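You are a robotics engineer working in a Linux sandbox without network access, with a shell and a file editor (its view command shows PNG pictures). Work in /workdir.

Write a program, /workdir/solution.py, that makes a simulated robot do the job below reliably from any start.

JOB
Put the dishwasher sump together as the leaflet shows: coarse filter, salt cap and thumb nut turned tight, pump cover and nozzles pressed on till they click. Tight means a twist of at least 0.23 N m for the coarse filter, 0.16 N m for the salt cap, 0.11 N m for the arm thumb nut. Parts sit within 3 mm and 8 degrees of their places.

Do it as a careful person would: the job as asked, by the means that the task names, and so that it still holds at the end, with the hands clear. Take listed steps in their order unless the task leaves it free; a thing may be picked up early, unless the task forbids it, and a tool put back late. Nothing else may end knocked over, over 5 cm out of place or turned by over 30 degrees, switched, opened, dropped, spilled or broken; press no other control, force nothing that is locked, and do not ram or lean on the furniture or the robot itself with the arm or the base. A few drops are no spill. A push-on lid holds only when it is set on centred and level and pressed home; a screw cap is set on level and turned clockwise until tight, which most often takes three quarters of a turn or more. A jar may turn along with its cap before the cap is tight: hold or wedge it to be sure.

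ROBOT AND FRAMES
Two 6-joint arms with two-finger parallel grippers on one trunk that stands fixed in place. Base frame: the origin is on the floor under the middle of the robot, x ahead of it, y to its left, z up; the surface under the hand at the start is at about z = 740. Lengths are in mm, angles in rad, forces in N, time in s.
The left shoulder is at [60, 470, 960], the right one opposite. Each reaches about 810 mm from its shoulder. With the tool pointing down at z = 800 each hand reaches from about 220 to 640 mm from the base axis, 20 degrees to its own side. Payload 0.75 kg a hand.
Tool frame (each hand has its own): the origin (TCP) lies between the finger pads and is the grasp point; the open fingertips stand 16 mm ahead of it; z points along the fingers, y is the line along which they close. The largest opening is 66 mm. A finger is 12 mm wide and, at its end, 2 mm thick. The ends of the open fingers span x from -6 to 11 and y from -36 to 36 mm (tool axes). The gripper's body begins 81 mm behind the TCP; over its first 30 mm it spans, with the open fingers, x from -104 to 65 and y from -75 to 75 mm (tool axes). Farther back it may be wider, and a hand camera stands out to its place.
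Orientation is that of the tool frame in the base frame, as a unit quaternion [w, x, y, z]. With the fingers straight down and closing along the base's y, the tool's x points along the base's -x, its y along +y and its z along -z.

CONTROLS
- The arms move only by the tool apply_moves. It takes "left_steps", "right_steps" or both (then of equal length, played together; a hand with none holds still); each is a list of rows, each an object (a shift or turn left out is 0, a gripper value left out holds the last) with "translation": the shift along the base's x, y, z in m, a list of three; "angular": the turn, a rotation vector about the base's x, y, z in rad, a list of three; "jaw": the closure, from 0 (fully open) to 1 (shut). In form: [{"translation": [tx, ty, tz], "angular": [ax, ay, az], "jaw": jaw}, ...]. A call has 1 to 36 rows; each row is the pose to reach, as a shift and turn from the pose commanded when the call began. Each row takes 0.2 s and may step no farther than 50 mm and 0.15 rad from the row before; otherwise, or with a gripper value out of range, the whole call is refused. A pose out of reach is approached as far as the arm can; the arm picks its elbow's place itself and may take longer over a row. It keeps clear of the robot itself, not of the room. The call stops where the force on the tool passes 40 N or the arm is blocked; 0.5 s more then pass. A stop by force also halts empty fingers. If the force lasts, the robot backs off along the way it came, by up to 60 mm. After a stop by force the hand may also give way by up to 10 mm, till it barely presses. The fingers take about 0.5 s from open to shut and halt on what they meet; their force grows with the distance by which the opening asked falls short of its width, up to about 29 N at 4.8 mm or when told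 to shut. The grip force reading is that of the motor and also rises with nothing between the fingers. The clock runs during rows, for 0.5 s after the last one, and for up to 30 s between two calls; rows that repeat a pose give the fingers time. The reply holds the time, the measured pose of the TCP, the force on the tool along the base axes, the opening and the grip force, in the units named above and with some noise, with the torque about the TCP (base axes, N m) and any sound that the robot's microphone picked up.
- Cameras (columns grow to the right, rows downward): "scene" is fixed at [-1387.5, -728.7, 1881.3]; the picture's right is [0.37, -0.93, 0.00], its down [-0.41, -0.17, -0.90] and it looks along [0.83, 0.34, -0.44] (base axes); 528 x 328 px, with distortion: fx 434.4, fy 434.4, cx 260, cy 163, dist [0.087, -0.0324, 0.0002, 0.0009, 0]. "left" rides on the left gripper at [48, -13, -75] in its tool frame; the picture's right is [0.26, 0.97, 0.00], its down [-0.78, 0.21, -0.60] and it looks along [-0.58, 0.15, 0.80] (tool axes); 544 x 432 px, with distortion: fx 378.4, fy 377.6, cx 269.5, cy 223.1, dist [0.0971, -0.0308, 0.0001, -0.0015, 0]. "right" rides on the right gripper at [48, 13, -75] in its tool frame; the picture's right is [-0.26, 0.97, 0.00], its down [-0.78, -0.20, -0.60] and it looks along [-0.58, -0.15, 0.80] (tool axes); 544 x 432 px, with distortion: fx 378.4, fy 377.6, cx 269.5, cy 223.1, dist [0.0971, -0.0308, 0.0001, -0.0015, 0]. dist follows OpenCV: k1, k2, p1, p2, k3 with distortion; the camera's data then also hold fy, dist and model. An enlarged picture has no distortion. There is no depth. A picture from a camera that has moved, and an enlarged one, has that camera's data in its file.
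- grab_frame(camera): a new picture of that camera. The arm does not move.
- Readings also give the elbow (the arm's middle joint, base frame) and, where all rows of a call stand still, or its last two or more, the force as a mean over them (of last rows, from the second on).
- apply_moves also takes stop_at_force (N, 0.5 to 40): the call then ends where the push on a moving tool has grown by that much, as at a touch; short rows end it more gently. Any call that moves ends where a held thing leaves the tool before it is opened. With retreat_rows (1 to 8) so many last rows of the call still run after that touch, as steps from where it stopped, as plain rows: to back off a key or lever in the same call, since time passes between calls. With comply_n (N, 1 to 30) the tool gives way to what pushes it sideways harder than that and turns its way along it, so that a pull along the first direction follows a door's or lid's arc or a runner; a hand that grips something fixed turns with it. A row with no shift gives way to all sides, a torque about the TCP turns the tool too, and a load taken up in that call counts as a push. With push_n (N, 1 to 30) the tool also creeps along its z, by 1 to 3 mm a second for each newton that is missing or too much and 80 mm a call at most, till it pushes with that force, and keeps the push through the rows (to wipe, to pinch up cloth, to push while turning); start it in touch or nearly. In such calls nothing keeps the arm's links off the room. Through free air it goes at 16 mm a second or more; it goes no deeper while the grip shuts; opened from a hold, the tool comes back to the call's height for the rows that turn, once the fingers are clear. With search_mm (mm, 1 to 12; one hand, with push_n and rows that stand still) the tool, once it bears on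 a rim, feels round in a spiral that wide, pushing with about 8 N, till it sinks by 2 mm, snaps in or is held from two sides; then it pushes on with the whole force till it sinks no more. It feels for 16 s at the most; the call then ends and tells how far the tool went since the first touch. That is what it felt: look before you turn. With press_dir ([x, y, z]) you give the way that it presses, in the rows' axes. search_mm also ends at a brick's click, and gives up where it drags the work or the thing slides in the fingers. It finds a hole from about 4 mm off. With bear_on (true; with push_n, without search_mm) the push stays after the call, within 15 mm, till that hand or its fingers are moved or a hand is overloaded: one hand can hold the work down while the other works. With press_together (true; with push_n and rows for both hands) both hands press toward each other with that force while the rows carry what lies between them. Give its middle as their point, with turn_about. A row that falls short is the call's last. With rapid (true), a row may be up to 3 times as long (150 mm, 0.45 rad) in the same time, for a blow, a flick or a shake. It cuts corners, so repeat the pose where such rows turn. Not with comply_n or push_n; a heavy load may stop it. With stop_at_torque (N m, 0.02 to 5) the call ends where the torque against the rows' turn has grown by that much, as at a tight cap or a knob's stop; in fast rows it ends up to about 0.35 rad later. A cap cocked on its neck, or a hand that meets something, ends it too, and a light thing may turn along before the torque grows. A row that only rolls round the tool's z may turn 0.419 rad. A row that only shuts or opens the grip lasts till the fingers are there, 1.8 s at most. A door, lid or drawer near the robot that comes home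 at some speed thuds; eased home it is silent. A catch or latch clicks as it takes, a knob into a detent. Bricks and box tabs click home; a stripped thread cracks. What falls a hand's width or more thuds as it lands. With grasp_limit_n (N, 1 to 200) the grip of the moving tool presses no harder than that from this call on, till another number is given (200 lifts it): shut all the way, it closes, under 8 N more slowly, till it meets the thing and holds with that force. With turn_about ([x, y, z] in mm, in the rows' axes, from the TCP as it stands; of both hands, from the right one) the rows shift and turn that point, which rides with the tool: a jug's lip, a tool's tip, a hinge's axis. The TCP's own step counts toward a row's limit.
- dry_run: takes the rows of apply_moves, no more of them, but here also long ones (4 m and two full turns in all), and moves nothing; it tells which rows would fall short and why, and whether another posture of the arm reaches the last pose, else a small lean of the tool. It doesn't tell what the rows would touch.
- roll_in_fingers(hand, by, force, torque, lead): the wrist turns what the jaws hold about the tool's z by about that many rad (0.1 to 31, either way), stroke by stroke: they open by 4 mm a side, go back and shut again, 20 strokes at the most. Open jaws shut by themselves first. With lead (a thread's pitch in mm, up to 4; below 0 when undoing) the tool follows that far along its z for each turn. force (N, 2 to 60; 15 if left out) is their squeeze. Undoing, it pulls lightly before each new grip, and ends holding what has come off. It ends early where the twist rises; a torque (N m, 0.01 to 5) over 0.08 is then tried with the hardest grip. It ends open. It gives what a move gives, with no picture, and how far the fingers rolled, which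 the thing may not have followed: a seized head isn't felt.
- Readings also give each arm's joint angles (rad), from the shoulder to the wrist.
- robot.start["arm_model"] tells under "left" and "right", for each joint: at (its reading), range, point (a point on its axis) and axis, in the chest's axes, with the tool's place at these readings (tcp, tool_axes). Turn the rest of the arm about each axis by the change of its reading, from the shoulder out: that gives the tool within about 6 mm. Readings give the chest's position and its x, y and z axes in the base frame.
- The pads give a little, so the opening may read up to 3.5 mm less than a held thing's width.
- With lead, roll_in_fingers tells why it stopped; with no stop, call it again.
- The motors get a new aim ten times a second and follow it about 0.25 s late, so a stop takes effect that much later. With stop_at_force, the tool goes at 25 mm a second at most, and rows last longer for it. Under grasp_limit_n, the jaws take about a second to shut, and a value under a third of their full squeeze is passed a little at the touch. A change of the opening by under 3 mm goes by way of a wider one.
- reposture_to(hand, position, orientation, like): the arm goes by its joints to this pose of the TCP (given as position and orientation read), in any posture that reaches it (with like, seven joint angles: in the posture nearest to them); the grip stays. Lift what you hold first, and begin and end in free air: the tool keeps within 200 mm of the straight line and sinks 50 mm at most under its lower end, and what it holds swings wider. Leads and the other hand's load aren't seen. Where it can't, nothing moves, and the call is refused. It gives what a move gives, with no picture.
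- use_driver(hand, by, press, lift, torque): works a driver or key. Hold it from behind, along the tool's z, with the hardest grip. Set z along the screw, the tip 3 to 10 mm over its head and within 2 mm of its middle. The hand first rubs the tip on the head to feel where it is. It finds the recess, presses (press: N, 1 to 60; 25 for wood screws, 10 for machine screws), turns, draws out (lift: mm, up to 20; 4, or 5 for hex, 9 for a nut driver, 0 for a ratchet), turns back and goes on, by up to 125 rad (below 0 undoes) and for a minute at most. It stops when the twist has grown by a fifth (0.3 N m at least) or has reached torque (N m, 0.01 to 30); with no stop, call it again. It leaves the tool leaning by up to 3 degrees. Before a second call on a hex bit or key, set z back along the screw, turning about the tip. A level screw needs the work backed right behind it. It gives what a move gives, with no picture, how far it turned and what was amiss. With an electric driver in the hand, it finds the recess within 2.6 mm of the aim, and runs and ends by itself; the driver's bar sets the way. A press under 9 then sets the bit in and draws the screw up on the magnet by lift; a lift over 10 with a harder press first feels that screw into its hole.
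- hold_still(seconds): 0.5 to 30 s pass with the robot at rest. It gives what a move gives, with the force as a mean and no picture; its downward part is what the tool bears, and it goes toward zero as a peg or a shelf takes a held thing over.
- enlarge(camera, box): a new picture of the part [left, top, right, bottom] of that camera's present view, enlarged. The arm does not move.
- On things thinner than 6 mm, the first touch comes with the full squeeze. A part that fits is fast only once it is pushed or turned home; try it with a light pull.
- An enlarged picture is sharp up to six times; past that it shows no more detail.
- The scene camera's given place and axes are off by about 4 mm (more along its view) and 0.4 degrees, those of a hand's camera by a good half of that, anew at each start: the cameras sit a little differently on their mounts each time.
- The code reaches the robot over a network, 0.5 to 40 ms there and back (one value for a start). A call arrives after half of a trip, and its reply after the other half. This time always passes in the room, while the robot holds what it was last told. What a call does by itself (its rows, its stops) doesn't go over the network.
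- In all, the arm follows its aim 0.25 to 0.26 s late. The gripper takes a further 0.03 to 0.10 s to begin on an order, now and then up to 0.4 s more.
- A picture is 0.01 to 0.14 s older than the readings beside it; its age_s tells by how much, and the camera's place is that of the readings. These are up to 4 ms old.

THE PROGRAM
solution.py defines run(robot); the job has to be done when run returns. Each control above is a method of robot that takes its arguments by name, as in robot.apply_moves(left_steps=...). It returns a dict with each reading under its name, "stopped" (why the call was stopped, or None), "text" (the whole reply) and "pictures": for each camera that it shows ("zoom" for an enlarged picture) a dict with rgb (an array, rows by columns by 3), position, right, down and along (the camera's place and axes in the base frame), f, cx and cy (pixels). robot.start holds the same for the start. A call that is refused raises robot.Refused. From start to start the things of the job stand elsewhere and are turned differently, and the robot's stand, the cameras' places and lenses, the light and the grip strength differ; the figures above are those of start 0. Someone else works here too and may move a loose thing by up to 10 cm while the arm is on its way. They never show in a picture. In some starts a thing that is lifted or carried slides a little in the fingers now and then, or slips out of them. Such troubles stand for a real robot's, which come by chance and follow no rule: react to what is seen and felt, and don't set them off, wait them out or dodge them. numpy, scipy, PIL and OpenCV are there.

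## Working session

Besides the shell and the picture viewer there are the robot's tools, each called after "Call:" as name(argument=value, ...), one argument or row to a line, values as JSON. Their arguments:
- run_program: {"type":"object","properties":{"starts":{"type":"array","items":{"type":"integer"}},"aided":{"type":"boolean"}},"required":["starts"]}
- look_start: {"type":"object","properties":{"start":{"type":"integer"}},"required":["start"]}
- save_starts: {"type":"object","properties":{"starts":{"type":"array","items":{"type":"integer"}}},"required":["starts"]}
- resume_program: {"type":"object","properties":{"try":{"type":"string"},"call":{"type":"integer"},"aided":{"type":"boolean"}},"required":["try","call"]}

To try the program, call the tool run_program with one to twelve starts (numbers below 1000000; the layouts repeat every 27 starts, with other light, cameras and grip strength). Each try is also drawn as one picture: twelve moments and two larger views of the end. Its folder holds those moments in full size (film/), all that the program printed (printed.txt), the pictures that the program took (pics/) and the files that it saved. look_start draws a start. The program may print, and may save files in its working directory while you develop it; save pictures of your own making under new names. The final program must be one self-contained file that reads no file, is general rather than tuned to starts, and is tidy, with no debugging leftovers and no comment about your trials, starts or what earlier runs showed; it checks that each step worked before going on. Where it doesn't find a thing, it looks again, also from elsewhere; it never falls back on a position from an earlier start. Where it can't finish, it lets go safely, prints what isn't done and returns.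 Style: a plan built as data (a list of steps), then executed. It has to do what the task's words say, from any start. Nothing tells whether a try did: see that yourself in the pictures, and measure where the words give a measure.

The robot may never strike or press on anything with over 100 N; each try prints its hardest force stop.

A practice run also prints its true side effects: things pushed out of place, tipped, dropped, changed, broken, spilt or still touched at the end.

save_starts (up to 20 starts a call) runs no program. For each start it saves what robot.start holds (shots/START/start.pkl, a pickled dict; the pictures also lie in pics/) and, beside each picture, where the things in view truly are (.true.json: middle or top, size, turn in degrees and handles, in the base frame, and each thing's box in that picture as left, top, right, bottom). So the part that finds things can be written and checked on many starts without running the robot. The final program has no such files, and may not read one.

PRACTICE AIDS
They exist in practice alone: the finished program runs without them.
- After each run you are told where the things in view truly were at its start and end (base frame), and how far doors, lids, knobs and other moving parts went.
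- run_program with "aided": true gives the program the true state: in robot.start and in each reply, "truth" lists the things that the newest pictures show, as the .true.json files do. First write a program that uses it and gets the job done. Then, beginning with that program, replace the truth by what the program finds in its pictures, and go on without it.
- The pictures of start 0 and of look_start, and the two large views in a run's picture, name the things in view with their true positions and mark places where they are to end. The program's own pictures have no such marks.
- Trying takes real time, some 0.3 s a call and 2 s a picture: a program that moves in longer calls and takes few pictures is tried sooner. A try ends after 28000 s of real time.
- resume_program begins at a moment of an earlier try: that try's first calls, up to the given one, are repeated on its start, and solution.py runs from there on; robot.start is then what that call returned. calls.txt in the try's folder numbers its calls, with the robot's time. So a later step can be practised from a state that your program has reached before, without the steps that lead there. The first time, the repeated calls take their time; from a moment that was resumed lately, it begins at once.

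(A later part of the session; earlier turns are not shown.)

```bash
cd /workdir && cat src/k_skills.py src/w_plan.py
```

```text
# ---------------------------------------------------------------- taking, setting, pressing, turning

class Lost(Trouble):
    """A thing is not where it was thought to be."""

    def __init__(self, thing):
        super().__init__(f"the {thing.name} is not where it was")
        self.thing = thing


NUDGED = np.array([2.5, 2.5, 0, 0, 0, 0.03])                # how far a thing on the table may have moved unseen
SLID = np.array([1.5, 1.5, 1.5, 0.05, 0.05, 0.05])          # the same for one in the fingers, or just let go of
EXACT = np.array([0.2, 0.2, 0.3, 0.003, 0.003, 0.02])
FINGERTIPS = np.array([3.0, 0, 15])


class Skills:
    """What a hand can do with a part."""

    def __init__(self, cell):
        self.cell, self.eyes = cell, cell.eyes

    def close_on(self, thing, grip, leg, look=True):
        """Come down over a thing and shut the fingers on it."""
        hand = leg.hand
        hand.opening = grip.opening(leg.way)
        hover = min(45, max(14, thing.shape.skeleton[:, 2].max() - grip.tips + 7))
        self.cell.travel(hand, shifted(thing.pose() @ grip.tool(leg.way, leg.tilt), hover * UP), rest=1)
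        if look and not self.eyes.sight(hand, self.eyes.zoom(hand, thing), thing, NUDGED, 0.3):
            raise Lost(thing)
        tool = thing.pose() @ grip.tool(leg.way, leg.tilt)
        hand.lower(tool, FINGERTIPS, 1.0, 5)
        miss = carry(tool, FINGERTIPS) - carry(hand.pose(), FINGERTIPS)
        if np.linalg.norm(miss[:2]) > 3.5 or miss[2] < -3.5:
            raise Trouble(f"the fingers did not get down round the {thing.name}")
        hand.grip(0.0, 4)
        trace("shut", hand=hand, thing=thing, width=hand.width, expected=grip.width(leg.way), miss=miss)
        if abs(hand.width - grip.width(leg.way) + 0.8) > 3:
            raise Lost(thing)

    def take(self, thing, grip, leg):
        hand = leg.hand
        hand.opening = grip.opening(leg.way)
        if not self.cell.inspect(hand, thing, NUDGED, yaw_of(thing.pose()) + leg.way, leg.tilt):
            raise Lost(thing)
        self.close_on(thing, grip, leg)
        contact = pose((*grip.at, grip.tips + 2), yaw=leg.way)
        frame = inverse(hand.pose()) @ thing.pose()
        frame[1, 3] -= (frame @ contact)[1, 3]
        thing.put(hand, frame, [1.0, 0.15, 0.7, 0.012, 0.03, 0.02], contact)
        hand.held, hand.clasp = thing, hand.width
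        self.cell.rise(hand, 25)
        self.check_hold(hand)
        trace("held", thing=thing, change=deg(twist_of(inverse(frame @ contact) @ thing.frame @ contact)))

    def check_hold(self, hand):
        """Feel and see that the part is still between the fingers, and how it sits there."""
        if hand.width < hand.clasp - 4:
            raise Lost(hand.held)
        self.eyes.sight(hand, self.eyes.zoom(hand, hand.held, 1.25), hand.held, SLID, 0.35)

    def let_go(self, hand, parent):
        thing = hand.held
        hand.relax()
        thing.hand_to(parent)
        thing.loosen([0.7, 0.7, 1.5, 0.02, 0.02, 0.02])
        hand.held = None
        hand.grip(min(FULL_OPENING, hand.clasp + 10))
        self.cell.rise(hand, 25)

    def set_down(self, hand, spot):
        """Stand the held part on the table."""
        thing = hand.held
        self.cell.travel(hand, shifted(spot @ inverse(thing.frame), 16 * UP), rest=1)
        self.check_hold(hand)
        hand.lower(shifted(spot @ inverse(thing.frame), 4 * UP), thing.frame[:3, 3], 3.0, 2)
        hand.sink(thing.frame[:3, 3], TABLE - 0.5, 5, 0)
        self.let_go(hand, self.eyes.table)
        x, y, _ = thing.frame[:3, 3]
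        thing.put(self.eyes.table, pose((x, y, 0), yaw=yaw_of(thing.frame)), [2, 2, 0.05, 0.001, 0.001, 0.04])

    def insert(self, hand, base, seat, entry):
        """Bring the held part over its seat and let it down. Tell how far over the seat it ends."""
        thing, sump = hand.held, self.eyes.named("sump")[0]

        def tool(height, aside=(0, 0, 0)):
            return shifted(base.pose() @ seat, height * UP + aside) @ inverse(thing.frame)

        for ahead, beside in ((0, 0), (0, 0), (1, 0), (-1, 0), (0, 1), (0, -1)):
            self.cell.travel(hand, tool(entry + 17))
            whole = hand.look()
            for target in dict.fromkeys((sump, base)):
                if not self.eyes.sight(hand, whole, target, NUDGED):
                    raise Lost(target)
            self.check_hold(hand)
            across = unit(hand.pose()[:3, 1] * (1, 1, 0))
            aside = 1.3 * (ahead * np.cross(across, UP) + beside * across)
            hand.lower(tool(entry + 2.5, aside), thing.frame[:3, 3], 0.5, 5)
            floor, hand.clicked = (base.pose() @ seat)[2, 3], False
            trace("over", thing=thing, off=deg(twist_of(inverse(base.pose() @ seat) @ thing.pose())))
            over = hand.sink(thing.frame[:3, 3], floor - 1.0, 8, floor + entry - 4) - 1.0
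            trace("entered", thing=thing, over=over, entry=entry, clicked=hand.clicked,
                  off=deg(twist_of(inverse(base.pose() @ seat) @ thing.pose())))
            if over < entry - 3.5:
                return over
            self.cell.rise(hand, 12)
        raise Trouble(f"the {thing.name} does not go on")

    def press(self, hand):
        """Push the held part down, harder and harder, till it clicks."""
        for _ in range(6):
            if not hand.clicked:
                self.cell.check(hand, hand.steer([hand.joints], 3.0))
                trace("press", clicked=hand.clicked, force=hand.force, z=hand.held.pose()[2, 3])
        return hand.clicked

    def stroke(self, hand, axis, length, twist):
        """Turn the held part clockwise about an upright axis. Tell whether it got tight."""
        start, ways, high = inverse(axis) @ hand.pose(), SINKING, 0
        for angle in np.arange(0.1, length + 0.01, 0.1):
            joints = hand.solve(axis @ pose((0, 0, -0.5 * angle), yaw=-angle) @ start)
            if not np.isfinite(joints).all():
                break
            aims, ways = hand.lead([joints], 2.0, 0.006, ways)
            self.cell.check(hand, hand.play(aims[1:]))
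            along = hand.pose()[:3, 2]
            felt = hand.torque @ along / along[2]
            trace("turn", angle=math.degrees(angle), felt=felt, rel=deg(twist_of(inverse(axis) @ hand.pose() @ inverse(start))),
                  lag=np.degrees(hand.aim - hand.joints), F=hand.force, T=hand.torque, w=hand.width)
            high = high + 1 if felt > twist + 0.12 else 0
            if high > 4:
                return True
        return False

    def tighten(self, hand, base, seat, grip, twist):
        """Turn the held part tight, stroke by stroke."""
        thing, leg = hand.held, None
        router = Router(self.cell.hands, self.cell.room(), grip)
        for _ in range(12):
            axis = pose((*(base.pose() @ seat)[:2, 3], thing.pose()[2, 3]))
            trace("stroke", hand=hand, thing=thing, height=axis[2, 3] - (base.pose() @ seat)[2, 3])
            tight = self.stroke(hand, axis, router.stroke_length(hand, axis, hand.pose()), twist)
            self.let_go(hand, base)
            thing.put(base, pose((*seat[:2, 3], thing.frame[2, 3]), yaw=yaw_of(thing.frame)), [0.2, 0.2, 1.5, 0.003, 0.003, 0.1])
            whole = hand.look()
            self.eyes.sight(hand, whole, base, 3 * NUDGED)
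            self.eyes.sight(hand, whole, thing)
            trace("truth", thing=thing)
            if tight:
                return
            leg = router.best_stroke(thing.pose())
            if leg is None:
                break
            hand = leg.hand
            self.close_on(thing, grip, leg, look=False)
            thing.hand_to(hand)
            hand.held, hand.clasp = thing, hand.width
        raise Trouble(f"the {thing.name} does not get tight")

    def drag(self, thing, grip, leg, shift):
        """Slide a thing over the table."""
        hand = leg.hand
        self.close_on(thing, grip, leg, look=False)
        thing.hand_to(hand)
        hand.held, hand.clasp = thing, hand.width
        goal = shifted(hand.pose(), shift)
        self.cell.check(hand, hand.glide(goal, 4))
        for _ in range(4):
            miss = (goal[:3, 3] - hand.pose()[:3, 3]) * (1, 1, 0)
            trace("drag", miss=miss, F=hand.force, lag=np.degrees(hand.aim - hand.joints))
            if miss @ unit(shift) < 3:
                break
            self.cell.check(hand, hand.steer(hand.line(shifted(hand.pose(), 0.8 * miss), 4)))
        self.let_go(hand, self.eyes.table)
        x, y, _ = thing.frame[:3, 3]
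        thing.put(self.eyes.table, pose((x, y, 0), yaw=yaw_of(thing.frame)), [4, 4, 0.05, 0.001, 0.001, 0.1], pose((*grip.at, 0)))
        if not self.cell.inspect(hand, thing, NUDGED, yaw_of(thing.pose()) + leg.way, leg.tilt):
            raise Lost(thing)

# ---------------------------------------------------------------- the plan

@dataclass(frozen=True)
class Step:
    part: str
    grip: Grip
    base: str           # what it goes on
    seat: tuple         # where its foot comes to rest in the base
    entry: float        # how far over the seat its foot is when it first meets the base
    click: bool = False
    twist: float = 0.0  # N m, for a part that is turned tight


TAB_WAYS = (0, math.pi, *(side * math.pi / 2 + swing for side in (-1, 1) for swing in (-0.35, -0.2, 0, 0.2, 0.35)))
HUB_WAYS = tuple(side + swing for side in (-math.pi, 0) for swing in (-0.45, -0.22, 0, 0.22, 0.45))
SUMP_GRIPS = (Grip((43,), DECK + 2.5, at=PUMP_WELL), Grip((52,), DECK + 2.5, at=FILTER_NECK), Grip((47.6,), DECK + 3, at=SALT_NECK))

PLAN = [
    Step("seal", Grip((61,), -1), "sump", (*FILTER_NECK, DECK + 1.5), 9),
    Step("impeller", Grip((12.6,), 14, 19), "sump", (*PUMP_WELL, DECK), 15.4),
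    Step("flat screen", Grip((32, 8), 6, 10, (10, 42), TAB_WAYS, 2 * math.pi), "sump", (-68, 0, 50.2), 6.6),
    Step("pump cover", Grip((50.8,), 12, 21), "sump", (*PUMP_WELL, DECK), 10, click=True),
    Step("fine filter", Grip((45.6,), 50), "sump", (*FILTER_NECK, 10), 46.5),
    Step("salt cap", Grip((56.4,), 5, 10), "sump", (*SALT_NECK, 56.3), 5.4, twist=0.16),
    Step("bearing ring", Grip((27.6,), 2, 3), "sump", (*SPINDLE, 84), 32.3),
    Step("coarse filter", Grip((51.2,), 44), "sump", (*FILTER_NECK, 22.7), 45.3, twist=0.23),
    Step("spray arm", Grip((37,), 3, 6, (0, 0), HUB_WAYS, math.pi), "sump", (*SPINDLE, 93), 23.3),
    Step("thumb nut", Grip((29.6,), 4, 8), "sump", (*SPINDLE, 106), 10.3, twist=0.11),
    Step("blue nozzle", Grip((16,), 3, 6), "spray arm", (INNER_PEG, 0, BLADE), 7.8, click=True),
    Step("blue nozzle", Grip((16,), 3, 6), "spray arm", (-INNER_PEG, 0, BLADE), 7.8, click=True),
    Step("orange nozzle", Grip((16,), 4, 10), "spray arm", (OUTER_PEG, 0, BLADE), 7.8, click=True),
    Step("orange nozzle", Grip((16,), 4, 10), "spray arm", (-OUTER_PEG, 0, BLADE), 7.8, click=True),
]


class Job:
    """Carries the plan out."""

    def __init__(self, cell, finder):
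        self.cell, self.eyes, self.finder, self.skills = cell, cell.eyes, finder, Skills(cell)
        self.fitted = {}

    def loose(self, name):
        return [thing for thing in self.eyes.named(name) if thing not in self.fitted.values()]

    def seats(self, sump):
        """The pose of each step's part when all are on a sump at this pose."""
        bases, seats = {"sump": sump}, {}
        for step in PLAN:
            seats[step] = bases[step.part] = bases[step.base] @ pose(step.seat)
        return seats

    def prospect(self, sump, frame):
        """How well all seats, and all parts near it, could be reached with the sump at this pose."""
        hands, others, merits = self.cell.hands, self.cell.solids(sump), []
        room = Room(self.cell.fixed, [*others, (sump.shape, frame)])
        for step, seat in self.seats(frame).items():
            router = Router(hands, room, step.grip)
            merits.append(router.best(router.seat_ratings(seat, step.entry)))
        for name, grip in {step.part: step.grip for step in PLAN}.items():
            for thing in self.loose(name):
                if self.behind(thing, sump):
                    room = Room(self.cell.fixed, [*self.cell.solids(sump, thing), (sump.shape, frame)])
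                    router = Router(hands, room, replace(grip, tips=max(grip.tips, grip.highest)))
                    merits.append(router.best(router.ratings(thing.pose())))
        return np.clip(np.add(merits, 16), -100, 0).sum()

    @staticmethod
    def behind(thing, sump):
        x, y, _ = thing.pose()[:3, 3] - sump.pose()[:3, 3]
        return x > 0 and abs(y) < 200

    def draw_near(self):
        """Pull the sump a little nearer where it, or a part behind it, is hard to reach."""
        sump, = self.eyes.named("sump")
        start, room = sump.pose(), self.cell.room(sump)
        rim = sump.shape.skeleton[abs(sump.shape.skeleton[:, 2] - DECK) < 0.1] * (1, 1, 0) + 3 * UP
        best, now = None, self.prospect(sump, start)
        for angle in np.radians([180, 150, 210, 120, 240, 90, 270]) if now < -12 else ():
            free = list(itertools.takewhile(lambda shift: room.clearance(carry(shifted(start, shift), rim)) > 4,
                                            np.outer(np.arange(7, 43, 5), heading(angle))))
            gain = self.prospect(sump, shifted(start, free[-1])) - now if len(free) > 2 else 0
            if gain > (best[0] if best else 8):
                best = gain, free[-1]
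        trace("prospect", now=now, best=best)
        if best is None:
            return
        options = []
        for grip in SUMP_GRIPS:
            router = Router(self.cell.hands, self.cell.room(), grip)
            leg = router.leg(router.ratings(start), router.ratings(shifted(start, best[1])))
            lever = abs(np.cross(start[:3, :2] @ grip.at, unit(best[1]))[2])
            options.append((leg.merit - 0.15 * lever, grip, leg))
        _, grip, leg = max(options, key=lambda option: option[0])
        self.skills.drag(sump, grip, leg, best[1])

    def fetch(self):
        """Bring to the front the parts that would be hard to take once the sump is built up."""
        sump, = self.eyes.named("sump")
        built = []
        for step, seat in self.seats(sump.pose()).items():
            for thing in self.loose(step.part):
                later = Router(self.cell.hands, Room(self.cell.fixed, self.cell.solids(thing) + built), step.grip)
                if self.behind(thing, sump) and later.best(later.ratings(thing.pose())) < -16:
                    grip = replace(step.grip, tips=max(step.grip.tips, step.grip.highest))
                    router = Router(self.cell.hands, self.cell.room(thing), grip)
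                    leg = router.first_leg(thing, later.seat_ratings(seat, step.entry), direct=False)
                    trace("fetch", thing=thing, leg=leg)
                    if leg.merit > Router.HOPELESS:
                        self.attempt(self.move, thing, grip, leg, tries=1)
            built.append((SHAPES[step.part], seat))

    def move(self, thing, grip, leg):
        self.skills.take(thing, grip, leg)
        self.skills.set_down(leg.hand, leg.spot @ pose(yaw=leg.yaw))

    def fit(self, step):
        """Take the step's part to its seat, make it fast and see that it sits right."""
        base, = self.eyes.named(step.base)
        for _ in range(3):
            if not self.loose(step.part):
                self.finder.seek(step.part)
            options = []
            for thing in self.loose(step.part):
                router = Router(self.cell.hands, self.cell.room(thing), step.grip)
                options.append((router.first_leg(thing, router.seat_ratings(base.pose() @ pose(step.seat), step.entry)), thing))
            leg, thing = max(options, key=lambda option: option[0].merit)
            trace("route", thing=thing, leg=leg)
            if leg.merit < 2 * Router.HOPELESS:
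                raise Trouble(f"no hand can bring the {step.part} to its place")
            if leg.spot is None:
                break
            self.move(thing, step.grip, leg)
        hand, seat = leg.hand, pose(step.seat, yaw=leg.yaw)
        self.skills.take(thing, step.grip, leg)
        self.skills.insert(hand, base, seat, step.entry)
        if step.click and not self.skills.press(hand):
            raise Trouble(f"the {step.part} did not click")
        if step.twist:
            self.skills.tighten(hand, base, seat, step.grip, step.twist)
        else:
            self.skills.let_go(hand, base)
        seen = self.cell.inspect(hand, thing, SLID, yaw_of(hand.pose()) + math.pi, leg.tilt)
        trace("seated", thing=thing, seen=seen, off=deg(twist_of(inverse(seat) @ thing.frame)))
        trace("truth", thing=thing)
        thing.put(base, pose((*step.seat[:2], thing.frame[2, 3] if step.twist else step.seat[2]), yaw=yaw_of(thing.frame)), EXACT)
        self.fitted[step] = thing

    def attempt(self, action, *arguments, tries=3):
        for _ in range(tries):
            try:
                action(*arguments)
                return True
            except Trouble as trouble:
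                trace("TROUBLE", what=str(trouble))
                self.recover(trouble)
        return False

    def recover(self, trouble):
        for hand in self.cell.hands:
            if hand.held:
                self.skills.let_go(hand, self.eyes.table)
            elif hand.width < 60:
                hand.grip(min(FULL_OPENING, hand.width + 14))
                self.cell.rise(hand, 30)
        if isinstance(trouble, Lost) and trouble.thing.name != "sump":
            self.eyes.things.remove(trouble.thing)
            self.finder.seek(trouble.thing.name, trouble.thing.pose()[:3, 3])
```

```bash
cd /workdir && cat dev/dbg.py dev/z0.py dev/off.py dev/views.py dev/c4.py dev/t.sh dev/v.py dev/lib.py; df -h /workdir | tail -1; ls runs
```

```text
import pickle, time as _time
_T0 = _time.time(); _PICS = []
def _draw(pic, things, scale=1.5):
    im = cv2.resize(np.clip(pic.rgb, 0, 255).astype(np.uint8)[:, :, ::-1], None, fx=scale, fy=scale, interpolation=cv2.INTER_CUBIC)
    for k, (sh, fr) in enumerate(things):
        o = Outline(pic, sh, fr, [t for j, t in enumerate(things) if j != k], spacing=4)
        if len(o.points):
            for u in (o.pixels() + .5) * scale - .5: cv2.circle(im, tuple(np.round(u * 8).astype(int)), 5, (0, 0, 255) if k else (255, 0, 255), -1, cv2.LINE_AA, 3)
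    return im
_LOG = []
def say(*a):
    line = ' '.join(np.array2string(x, precision=2, suppress_small=True, max_line_width=300) if isinstance(x, np.ndarray) else f'{x:.2f}' if isinstance(x, float) else str(x) for x in a)
    _LOG.append(f'[{len(_REC.log) - 1}] ' + line)
def deg(t): return np.asarray(t) * [1, 1, 1, 57.3, 57.3, 57.3]
def trace(tag, **k):
    if tag == 'sight':
        fit, hand, thing = k['fit'], k['hand'], k['thing']
        say('sight', hand.side, thing.name, k['seen'], fit.share, fit.count, 'f', int(k['picture'].focal[0]), 'sur', int(k['surprise']), deg(twist_of(thing.frame)))
        _REC.log[-1][2].setdefault('fits', []).append((thing.name, fit.frame, inverse(hand.camera.frame), hand.width))
    elif tag == 'truth':
        for t in _REC.log[-1][2].get('truth', []):
            if TRUE_NAMES.get(t['name'], t['name']) in (k['thing'].name, 'sump'): say('truth', t['name'], t['centre'], t['foot_top_z'], t['yaw'], t['tilt'])
    elif 'leg' in k: l = k['leg']; say(tag, k['thing'].name, l.hand.side, 'merit', l.merit, 'tilt,way,yaw', np.degrees([l.tilt, l.way, l.yaw]), None if l.spot is None else l.spot[:2, 3])
    elif tag == 'fingers': say('fingers', k['hand'].side, k['fit'].share)
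    elif tag == 'travel': say('travel', k['hand'].side, k['level'], 'miss', k['hand'].pose()[:3, 3] - k['tool'][:3, 3])
    else: say(tag, *[y for n, x in k.items() for y in (n, x.side if isinstance(x, Hand) else x.name if isinstance(x, Thing) else x)])
class Recorder:
    def __init__(s, robot):
        global _REC
        s._r, s.start, s.Refused, s.log = robot, robot.start, robot.Refused, [('start', {}, robot.start)]; _REC = s
    def __getattr__(s, name):
        if name.startswith('__'): raise AttributeError(name)
        def call(**kw):
            out = getattr(s._r, name)(**kw); s.log.append((name, kw, dict(out)))
            if 'left_width' in out:
                for line in out['text'].split('\n'):
                    if not line.startswith(('time', 'left_', 'right_', 'left joints', 'right joints', 'chest', 'stops so', 'stopped in', 'heard: snap')): say('TEXT', line)
            if out.get('stopped'): say('STOPPED', out['stopped'])
            return out
        return call
    def save(s):
        for n, k, o in s.log:
            for p in o.get('pictures', {}).values():
                if n != 'start': p['jpg'] = cv2.imencode('.png', np.asarray(p.pop('rgb')))[1]
        pickle.dump(s.log, open('log.pkl', 'wb')); open('trace.txt', 'w').write('\n'.join(_LOG) + '\n')
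TRUE_NAMES = {'dishwasher sump': 'sump', 'sump seal': 'seal', 'pump impeller': 'impeller', 'arm thumb nut': 'thumb nut'}
def from_truth(cell, truth):
    for t in truth:
        name = TRUE_NAMES.get(t['name'], t['name']); c = np.array([*t['centre'][:2], t['foot_top_z'][0] - 740])
        if name in SHAPES:
            if not any(x.name == name and ('nozzle' not in name or math.dist(x.frame[:3, 3], c) < 20) for x in cell.eyes.things):
                cell.eyes.things.append(Thing(cell.world, name, cell.eyes.table, pose(c, yaw=math.radians(t['yaw'])), [4, 4, 0.05, 0.001, 0.001, 0.03]))
        else:
            g = np.mgrid[-.5:.5:60j, -.5:.5:60j, :1].reshape(3, -1).T * t['size']; p = carry(pose(c, yaw=math.radians(t['yaw'])), g)
            np.maximum.at(cell.fixed, Room.cells(p), np.float32(t['foot_top_z'][1]))

class _P(pickle.Pickler):
    def persistent_id(s, o):
        if isinstance(o, Recorder): return 'robot'
        if isinstance(o, type) and o.__module__ == Cell.__module__: return o.__name__
class _U(pickle.Unpickler):
    def persistent_load(s, k): return _REC if k == 'robot' else globals()[k]
def keep(obj, tag=''):
    n = len(_REC.log) - 1; say('KEEP', tag)
    with open(f'state_{n}.pkl', 'wb') as f: _P(f, 2).dump(obj)
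def resume(run, n):
    import glob
    return _U(open(glob.glob(f'/workdir/runs/{run}*/state_{n}.pkl')[0], 'rb')).load()

def aim_camera(hand, target, azimuth, pitch, distance, roll=0.0):
    for k in range(12):
        axes = turn(UP * azimuth) @ turn((0, -pitch - .05 * k, 0)) @ DOWN @ turn(UP * roll)
        cam = pose(axes=axes) @ hand.camera.frame
        tool = pose(np.array(target) - distance * cam[:3, :3] @ unit(np.array([0, -0.25, 1.0])) - cam[:3, 3], axes)
        if hand.reaches(tool): break
    return tool

class AidedFinder:
    def __init__(s, c): s.c = c
    def survey(s):
        c = s.c; from_truth(c, c.robot.start['truth']); sump, = c.eyes.named('sump')
        for hand in c.hands: c.eyes.sight_fingers(hand, hand.whole)
        for hand in c.hands[::-1]:
            tgt = carry(sump.pose(), (0, 0, 50)); az = math.atan2(tgt[1] - hand.arm.shoulder[1], tgt[0] - 60)
            for da, pitch, dist, roll in ((0, 0, 330, 0), (0.9, 0.2, 290, 0), (-0.9, 0.2, 290, 0), (0, .5, 300, 0), (0.5, .2, 220, 0)):
                tool = aim_camera(hand, tgt, az + da, pitch, dist, roll)
                if not hand.reaches(tool): say('skip'); continue
                c.travel(hand, tool); p = hand.look(); from_truth(c, c.robot.log[-1][2]['truth'])
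                c.eyes.sight(hand, p, sump)
            say(hand.side, np.degrees(hand.errors))
    def seek(s, name, near=None):
        c = s.c; n = len(c.eyes.named(name))
        for p in ([near] if near is not None else []) + [(400, 150, 740), (400, -150, 740), (650, 100, 740), (650, -100, 740)]:
            hand = c.hands[int(p[1] < 0)]; p = np.array([*p[:2], 740.])
            c.travel(hand, c.vantage(hand, p, 300, math.atan2(*(p - hand.arm.shoulder)[1::-1]))); hand.look()
            from_truth(c, [t for t in c.robot.log[-1][2]['truth'] if t['name'].endswith(name) and t['foot_top_z'][0] < 752 and t['tilt'] < 10])
            say('seek', name, [(t['centre'], t['tilt']) for t in c.robot.log[-1][2]['truth'] if t['name'].endswith(name)])
            if len(c.eyes.named(name)) > n: return
        raise Trouble('not found ' + name)

def run(robot):
    r = Recorder(robot)
    try:
        c = Cell(r); finder = AidedFinder(c); finder.survey(); job = Job(c, finder)
        job.draw_near(); job.fetch()
        for k, step in enumerate(PLAN):
            keep((job, k), step.part)
            ok = job.attempt(job.fit, step, tries=2); say('RESULT', step.part, ok)
            if not ok: print('failed', step.part); break
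        for hand in c.hands: c.park(hand)
    except Exception:
        import traceback; say(traceback.format_exc()); print(traceback.format_exc()[-300:])
    r.save()
# offline route check over layouts
exec(open('/workdir/dev/lib.py').read())
_t=trace;exec(open('/workdir/dev/dbg.py').read().split('class _P')[0]);trace=_t
def truth(s):
    th={}
    for c in ['scene','left','right']:
        for t in json.load(open(f'/workdir/shots/{s}/pics/000_{c}.true.json'))['things']:th[(t['name'],tuple(t['centre']))]=t
    return list(th.values())
class Fake:
    def __init__(s,n): s.start=pickle.load(open(f'/workdir/shots/{n}/start.pkl','rb'))
    def reposture_to(s,**k): return s.start
def make(n):
    c=Cell(Fake(n));from_truth(c,truth(n));return c
LAY=pickle.load(open('/workdir/dev/layouts.pkl','rb'));truth=lambda s:LAY[s%27]
def best_pick(c,t,grip):
    r=Router(c,t,grip);R=r.ratings(t.pose(),25,0);h=max(R,key=lambda h:R[h].max());i,j=np.unravel_index(R[h].argmax(),R[h].shape)
    if not np.isfinite(R[h].max()):return -999,h.side[0],0,-99
    tool=t.pose()@grip.tool(grip.ways[j],TILTS[i])
    return R[h].max(),h.side[0],round(np.degrees(TILTS[i])),r.room.hand_clearance(h,h.solve(tool),r.clouds[h],2.0)
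VIEWS = [((330, 170, 1130), (500, 20)), ((290, 40, 1100), (340, 30)), ((260, 300, 1110), (360, 270)), ((400, 490, 1110), (450, 300)),
         ((560, 400, 1110), (600, 280)), ((420, 240, 1140), (520, 380)), ((560, 130, 1110), (640, 40)), ((480, 300, 1060), (560, 20))]
exec(open('/workdir/dev/off.py').read());exec(open('/workdir/dev/views.py').read())
c=Cell(Fake(9));c.fixed[:]=TABLE+125
G=np.mgrid[200:820:4,-560:560:4,740:741].reshape(3,-1).T.astype(float);ims=[];tot=0
for hand in c.hands:
    s=np.sign(hand.arm.shoulder[1]);cnt=0
    for eye,t in VIEWS:
        eye=np.multiply(eye,(1,s,1));tool=c.overlook(hand,eye,np.array([t[0],t[1]*s,740.]));cam=tool@hand.camera.frame
        P=carry(inverse(cam),G);own=inverse(hand.camera.frame)
        ok=hand.whole.holds(hand.whole.project(P))&(P[:,2]>0)&(cast_all([(finger_shape(66),own),(knuckle_shape(66),own)],P/P[:,2:])[2]<0)
        cnt=cnt+ok
        if s>0:
            pts=carry(tool,hand_points(hand.side,66)[0]);print(np.degrees(hand.solve(tool)).round(),cam[:3,3].round(),pts.max(0)[0].round(),pts.min(0)[2].round());ims.append(ok*200)
    tot=tot+cnt
    if s>0:ims.append(cnt*40)
ims.append(tot*25)
tile([cv2.applyColorMap(np.clip(i,0,255).reshape(155,280)[::-1,::-1].astype(np.uint8),cv2.COLORMAP_JET) for i in ims],5)
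#!/bin/bash
# t.sh run pattern [width]
grep -E "$2" /workdir/runs/$1*/trace.txt | sed -E 's/ +/ /g; s/\[ /[/g; s/ \]/]/g' | cut -c1-${3:-170}
# v.py run idx... [-n no overlay] [-sX scale] [-cN cols]
exec(open('/workdir/dev/lib.py').read())
a=sys.argv[1:];L=load(a[0]);idx=[int(x) for x in a[1:] if x[0]!='-'];sc=float(([x[2:] for x in a if x.startswith('-s')]+[1])[0]);cols=int(([x[2:] for x in a if x.startswith('-c')]+[3])[0])
ims=[]
for i in idx:
    o=L[i][2];d=list(o['pictures'].values())[0];p=Picture(d);im=cv2.resize(np.ascontiguousarray(np.asarray(d['rgb'])[:,:,::-1]),None,fx=sc,fy=sc,interpolation=cv2.INTER_CUBIC if sc>=1 else cv2.INTER_AREA)
    if '-n' not in a:
        for name,F,own,w in o.get('fits',[]):
            im=draw(p,[(SHAPES[name],F)],[(finger_shape(w),own),(knuckle_shape(w),own)],scale=sc,img=im)
    cv2.putText(im,str(i),(4,16),0,.55,(0,255,255),2);ims.append(im)
tile(ims,min(cols,len(ims)))
import sys,pickle,json,glob,os,time
for f in sorted(glob.glob('/workdir/src/[a-w]_*.py')):
    exec(compile(open(f).read(),f,'exec'))
np.set_printoptions(suppress=True,linewidth=200,precision=2)
def draw(pic,things,others=(),scale=2,img=None,crop=None):
    im=cv2.resize(np.clip(pic.rgb,0,255).astype(np.uint8)[:,:,::-1],None,fx=scale,fy=scale,interpolation=cv2.INTER_CUBIC) if img is None else img
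    for k,(sh,fr) in enumerate(things):
        o=Outline(pic,sh,fr,list(others)+[t for j,t in enumerate(things) if j!=k],spacing=6/scale)
        if not len(o.points):continue
        for u,kn in zip((o.pixels()+.5)*scale-.5,o.known):
            cv2.circle(im,tuple(np.round(u*8).astype(int)),5,[(0,0,255),(255,0,255),(0,200,0),(255,128,0)][k%4] if kn else (0,200,255),-1,cv2.LINE_AA,3)
    return im
def tile(ims,cols,out='/workdir/m.png',sc=1):
    ims=[cv2.resize(i,None,fx=sc,fy=sc,interpolation=cv2.INTER_AREA) if sc!=1 else i for i in ims]
    H=max(i.shape[0] for i in ims);W=max(i.shape[1] for i in ims)
    M=np.zeros((H*-(-len(ims)//cols),W*cols,3),np.uint8)
    for k,i in enumerate(ims):M[k//cols*H:k//cols*H+i.shape[0],k%cols*W:k%cols*W+i.shape[1]]=i
    cv2.imwrite(out,M)
def bundle(make,par,free,pics,frames,others=None,reaches=(10,8,6,4,3,3),spread=(30,30,30,.2,.2,.2),psig=3.0,verbose=True):
    """joint fit of shape parameters and one pose per picture"""
    par=dict(par);frames=list(frames);n=len(free)
    for reach in reaches:
        sh=make(**par);shs=[make(**{**par,k:par[k]+1e-3}) for k in free];data=[]
        for j,(p,F) in enumerate(zip(pics,frames)):
            o=Outline(p,sh,F,others[j] if others else ());eye=inverse(F)[:3,3];base=o.pixels();J=[]
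            full=len(sh.edges(eye,o.step)[0])
            for s2 in shs:
                P=s2.edges(eye,o.step)[0]
                if len(P)!=full: J.append(np.zeros(len(base)));continue
                d=((p.project(carry(F,P[o.index]))-base)*o.normals).sum(1)/1e-3
                d[np.abs(d)>200]=0;J.append(d)
            data.append((np.array(J).T.reshape(len(base),n),o.slopes(),*o.crossings(reach)))
        x=np.zeros(n+6*len(pics))
        for slack in np.geomspace(reach*.7,max(.8,reach/5),6):
            H=np.diag(np.r_[np.full(n,1/psig**2),np.tile(1/np.square(spread),len(pics))]);g=np.zeros(len(x));res=[]
            for j,(A,B,st,of) in enumerate(data):
                idx=np.r_[np.arange(n),n+6*j+np.arange(6)];J=np.c_[A,B]
                f,m=match(st,of,J@x[idx],slack)
                H[np.ix_(idx,idx)]+=J.T@(J*m[:,None]);g[idx]+=J.T@(m*f)
                res.append(np.mean((np.abs(f-J@x[idx])<1.2)&(m>.12)))
            x=np.linalg.solve(H,g)
        for i,k in enumerate(free):par[k]+=x[i]
        frames=[F@nudge(x[n+6*j:n+6*j+6]) for j,F in enumerate(frames)]
    sd=np.sqrt(np.diag(np.linalg.inv(H)))
    if verbose:
        print('share',np.round(res,2));print(', '.join(f'{k}={par[k]:.2f}({sd[i]:.2f})' for i,k in enumerate(free)))
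    return par,frames

def match(strength, offsets, expected, slack):
    """For each edge the likeliest crossing near the expected offset: its offset and its weight."""
    merit = np.tanh(strength / 10) * np.exp(-0.5 * ((offsets - expected[:, None]) / slack) ** 2)
    rows, best = np.arange(len(merit)), merit.argmax(1)
    return offsets[rows, best], merit[rows, best]



def trace(*a,**k):pass
def load(run):
    run=sorted(glob.glob(f'/workdir/runs/{run}*'))[0] if not os.path.isdir(run) else run
    L=pickle.load(open(run+'/log.pkl','rb'))
    for n,k,o in L:
        for p in o.get('pictures',{}).values():
            if 'jpg' in p:p['rgb']=cv2.imdecode(p['jpg'],1)
    return L
/dev/vda        252G  3.1G   79G   4% /
003_start0
004_start0
005_start5
006_start0
007_start0
007_start2
007_start22
008_start0
009_start0
010_start0
011_start2
011_start22
012_start2
013_start0
014_start0
015_start4
016_start4
017_start4
018_start4
019_start4
020_start4
023_start1
023_start22
023_start25
023_start9
024_start9
```

```bash
cd /workdir && dev/t.sh 023_start1 '\] (lower|sink|over|entered|RESULT)' 130 | sed -n 1,110p
```

```text
[28] lower miss [0.5 -0.13 -15.36]
[29] lower miss [-1.52 0.8 -5.52]
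[30] lower miss [-0.55 0.45 -1.61]
[31] lower miss [-1.22 1.42 0.93]
[32] lower miss [0.17 -0.71 1.61]
[38] lower miss [0.58 -0.59 -14.6]
[39] lower miss [-2.25 1.36 -7.65]
[40] lower miss [0.1 0.84 -0.22]
[41] lower miss [1.17 -0.06 2.9]
[42] lower miss [0.47 -0.94 3.06]
[43] lower miss [0.44 -0.85 2.39]
[43] over thing seal off [-0.82 -0.51 9.11 -0.14 0.53 -0.08]
[43] sink over 10.11 behind 0.00 force [-11.8 13.5 0.3] aside [0. 0.]
[44] sink over 7.73 behind 1.11 force [-5.1 5. 2.] aside [0.81 -1.03]
[45] sink over 6.02 behind 2.90 force [2.7 -2.1 3.9] aside [1.2 -1.46]
[46] sink over 2.84 behind 3.23 force [-0.4 -0.8 4.4] aside [1.35 -1.49]
[47] sink over 2.39 behind 6.27 force [-2. 3.6 11.] aside [1.44 -1.58]
[48] sink over 2.10 behind 9.48 force [-8.6 10.7 10.9] aside [1.34 -1.48]
[48] entered thing seal over 1.10 entry 9 clicked False off [0.57 0.93 1.1 0.1 0.06 -0.08]
[53] RESULT seal True
[58] lower miss [-0.77 -0.22 -20.15]
[59] lower miss [-1.64 -0.62 -7.79]
[60] lower miss [-0.61 -1.43 -2.57]
[61] lower miss [0.33 -0.27 0.27]
[67] lower miss [0.8 0.77 -14.47]
[68] lower miss [-0.26 -0.73 -3.72]
[69] lower miss [-0.53 0.03 2.14]
[70] lower miss [0.14 0.58 2.1]
[71] lower miss [0.77 -0.35 2.03]
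[72] lower miss [-0.07 -0.07 2.]
[72] over thing impeller off [-0.08 0.02 15.9 0.25 -0.21 -0.39]
[72] sink over 16.90 behind 0.00 force [3.5 1.5 0.6] aside [0. 0.]
[73] sink over 16.95 behind 3.54 force [-13.7 -13.5 1.1] aside [0.25 0.17]
[74] sink over 15.98 behind 6.08 force [-1.7 -1.1 6.1] aside [2. 1.89]
[75] sink over 15.81 behind 9.40 force [-6.2 -5.4 6.4] aside [1.98 1.87]
[75] entered thing impeller over 14.81 entry 15.40 clicked False off [-2.59 1.07 14.81 0.57 0.29 0.01]
[79] lower miss [0.57 1.5 -19.3]
[80] lower miss [-3.43 -3.1 -18.58]
[81] lower miss [-0.36 -0.91 -9.63]
[82] lower miss [-0.78 -1.21 -9.68]
[83] lower miss [0.15 0.66 -0.52]
[84] lower miss [-0.51 0.95 0.29]
[84] over thing impeller off [0.67 0.83 17.61 4.69 1.35 -0.39]
[84] sink over 18.61 behind 0.00 force [4.8 4. 2.7] aside [0. 0.]
[85] sink over 16.98 behind 1.87 force [-2.4 -1.6 1.6] aside [-0.44 0.09]
[86] sink over 11.87 behind 0.26 force [-2.4 -2.5 2.4] aside [-1.25 0.18]
[87] sink over 8.29 behind 8.29 force [-0.7 -1.4 11.] aside [-0.88 0.27]
[87] entered thing impeller over 7.29 entry 15.40 clicked False off [0.77 -0.07 7.29 4.6 1.45 -0.39]
[92] RESULT impeller True
[97] lower miss [-0.07 -0.55 -20.39]
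[98] lower miss [-0.11 -0.4 -8.23]
[99] lower miss [0.08 -0.26 -2.03]
[100] lower miss [-0.36 0.86 -1.48]
[101] lower miss [0.32 -0.4 2.42]
[107] lower miss [0.12 -0.44 -14.04]
[108] lower miss [-1.28 1.4 -6.22]
[109] lower miss [1.09 -1.37 2.16]
[110] lower miss [0.12 0.59 2.65]
[111] lower miss [-0.61 0.1 3.27]
[112] lower miss [0.11 0.27 2.89]
[112] over thing flat screen off [0.26 -0.15 6.21 -0.22 0.71 0.38]
[112] sink over 7.21 behind 0.00 force [-5.6 8.6 0.7] aside [0. 0.]
[113] sink over 7.17 behind 3.45 force [-2.2 3.8 3.1] aside [0.48 -0.05]
[114] sink over 4.11 behind 3.90 force [2.6 -2.8 2.6] aside [0.6 -0.32]
[115] sink over 0.40 behind 3.68 force [-4.5 5.4 3.4] aside [0.46 0.19]
[116] sink over -0.02 behind 6.76 force [-7.5 8.6 5.2] aside [1.24 0.15]
[116] entered thing flat screen over -1.02 entry 6.60 clicked False off [0.24 1.11 -1.02 0.25 0.62 0.09]
[121] RESULT flat screen True
[126] lower miss [-0.58 -0.32 -27.57]
[127] lower miss [1.32 0.37 -8.64]
[128] lower miss [-1.15 0.04 -2.28]
[129] lower miss [0.08 0.21 -0.12]
[135] lower miss [1.12 0.79 -12.22]
[136] lower miss [-0.04 -1.78 -4.87]
[137] lower miss [0.3 -0.21 -0.72]
[138] lower miss [0.36 0.28 3.29]
[138] over thing pump cover off [-0.46 -0.01 9.21 -0.33 0.15 0.33]
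[138] sink over 10.21 behind 0.00 force [5.2 4.5 2.4] aside [0. 0.]
[139] sink over 8.71 behind 2.00 force [-8.8 -8.9 1.3] aside [0.23 -0.17]
[140] sink over 6.35 behind 3.14 force [0.5 0.9 2.3] aside [-0.04 0.13]
[141] sink over 1.11 behind 1.40 force [8.2 5.8 7.2] aside [0.4 0.05]
[141] entered thing pump cover over 0.11 entry 10 clicked True off [-0.1 -0.21 0.11 -0.33 0.05 0.43]
[146] RESULT pump cover True
[151] lower miss [-1.52 0.5 -15.23]
[152] lower miss [-2.55 5.17 -7.19]
[153] lower miss [-2.33 -0.58 -0.04]
[154] lower miss [0.23 0.53 0.34]
[160] lower miss [0.84 -1.45 -12.84]
[161] lower miss [-1.1 0.92 -4.36]
[162] lower miss [1.47 0.17 2.35]
[163] lower miss [-0.05 -0.33 1.1]
[163] over thing fine filter off [0.32 -0.04 47.9 0.56 -0.39 -0.32]
[163] sink over 48.90 behind 0.00 force [-3.4 3.9 -0.3] aside [0. 0.]
[164] sink over 47.54 behind 2.14 force [-3.9 4.9 2.2] aside [0.62 -0.86]
[165] sink over 41.78 behind -0.12 force [5. -4.9 2.9] aside [0.67 -0.85]
[166] sink over 28.57 behind 0.67 force [5.1 -5.3 2.9] aside [0.36 -1.03]
[167] sink over 12.46 behind -1.43 force [7.1 -6.1 1.7] aside [-0.26 0.12]
[168] sink over 1.39 behind 1.39 force [-14.2 14.3 2.] aside [0.08 -0.92]
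[169] sink over 0.82 behind 4.32 force [5.1 -4.7 10.4] aside [0.38 -1.31]
[170] sink over -0.34 behind 6.66 force [-3.7 3.3 9.4] aside [0.83 -1.8]
[170] entered thing fine filter over -1.34 entry 46.50 clicked False off [-1.56 -0.72 -1.34 0.2 0.02 -0.61]
[175] RESULT fine filter True
[180] lower miss [-0.53 -0.4 -21.95]
[181] lower miss [-0.88 -1.53 -6.24]
[182] lower miss [-1.55 -0.4 -1.73]
[183] lower miss [-0.41 -0.36 -0.65]
[184] lower miss [-0.43 0.21 0.49]
[190] lower miss [0.32 -1.02 -13.7]
[191] lower miss [-0.86 -1.79 -6.43]
[192] lower miss [-1.27 -0.3 -2.93]
```

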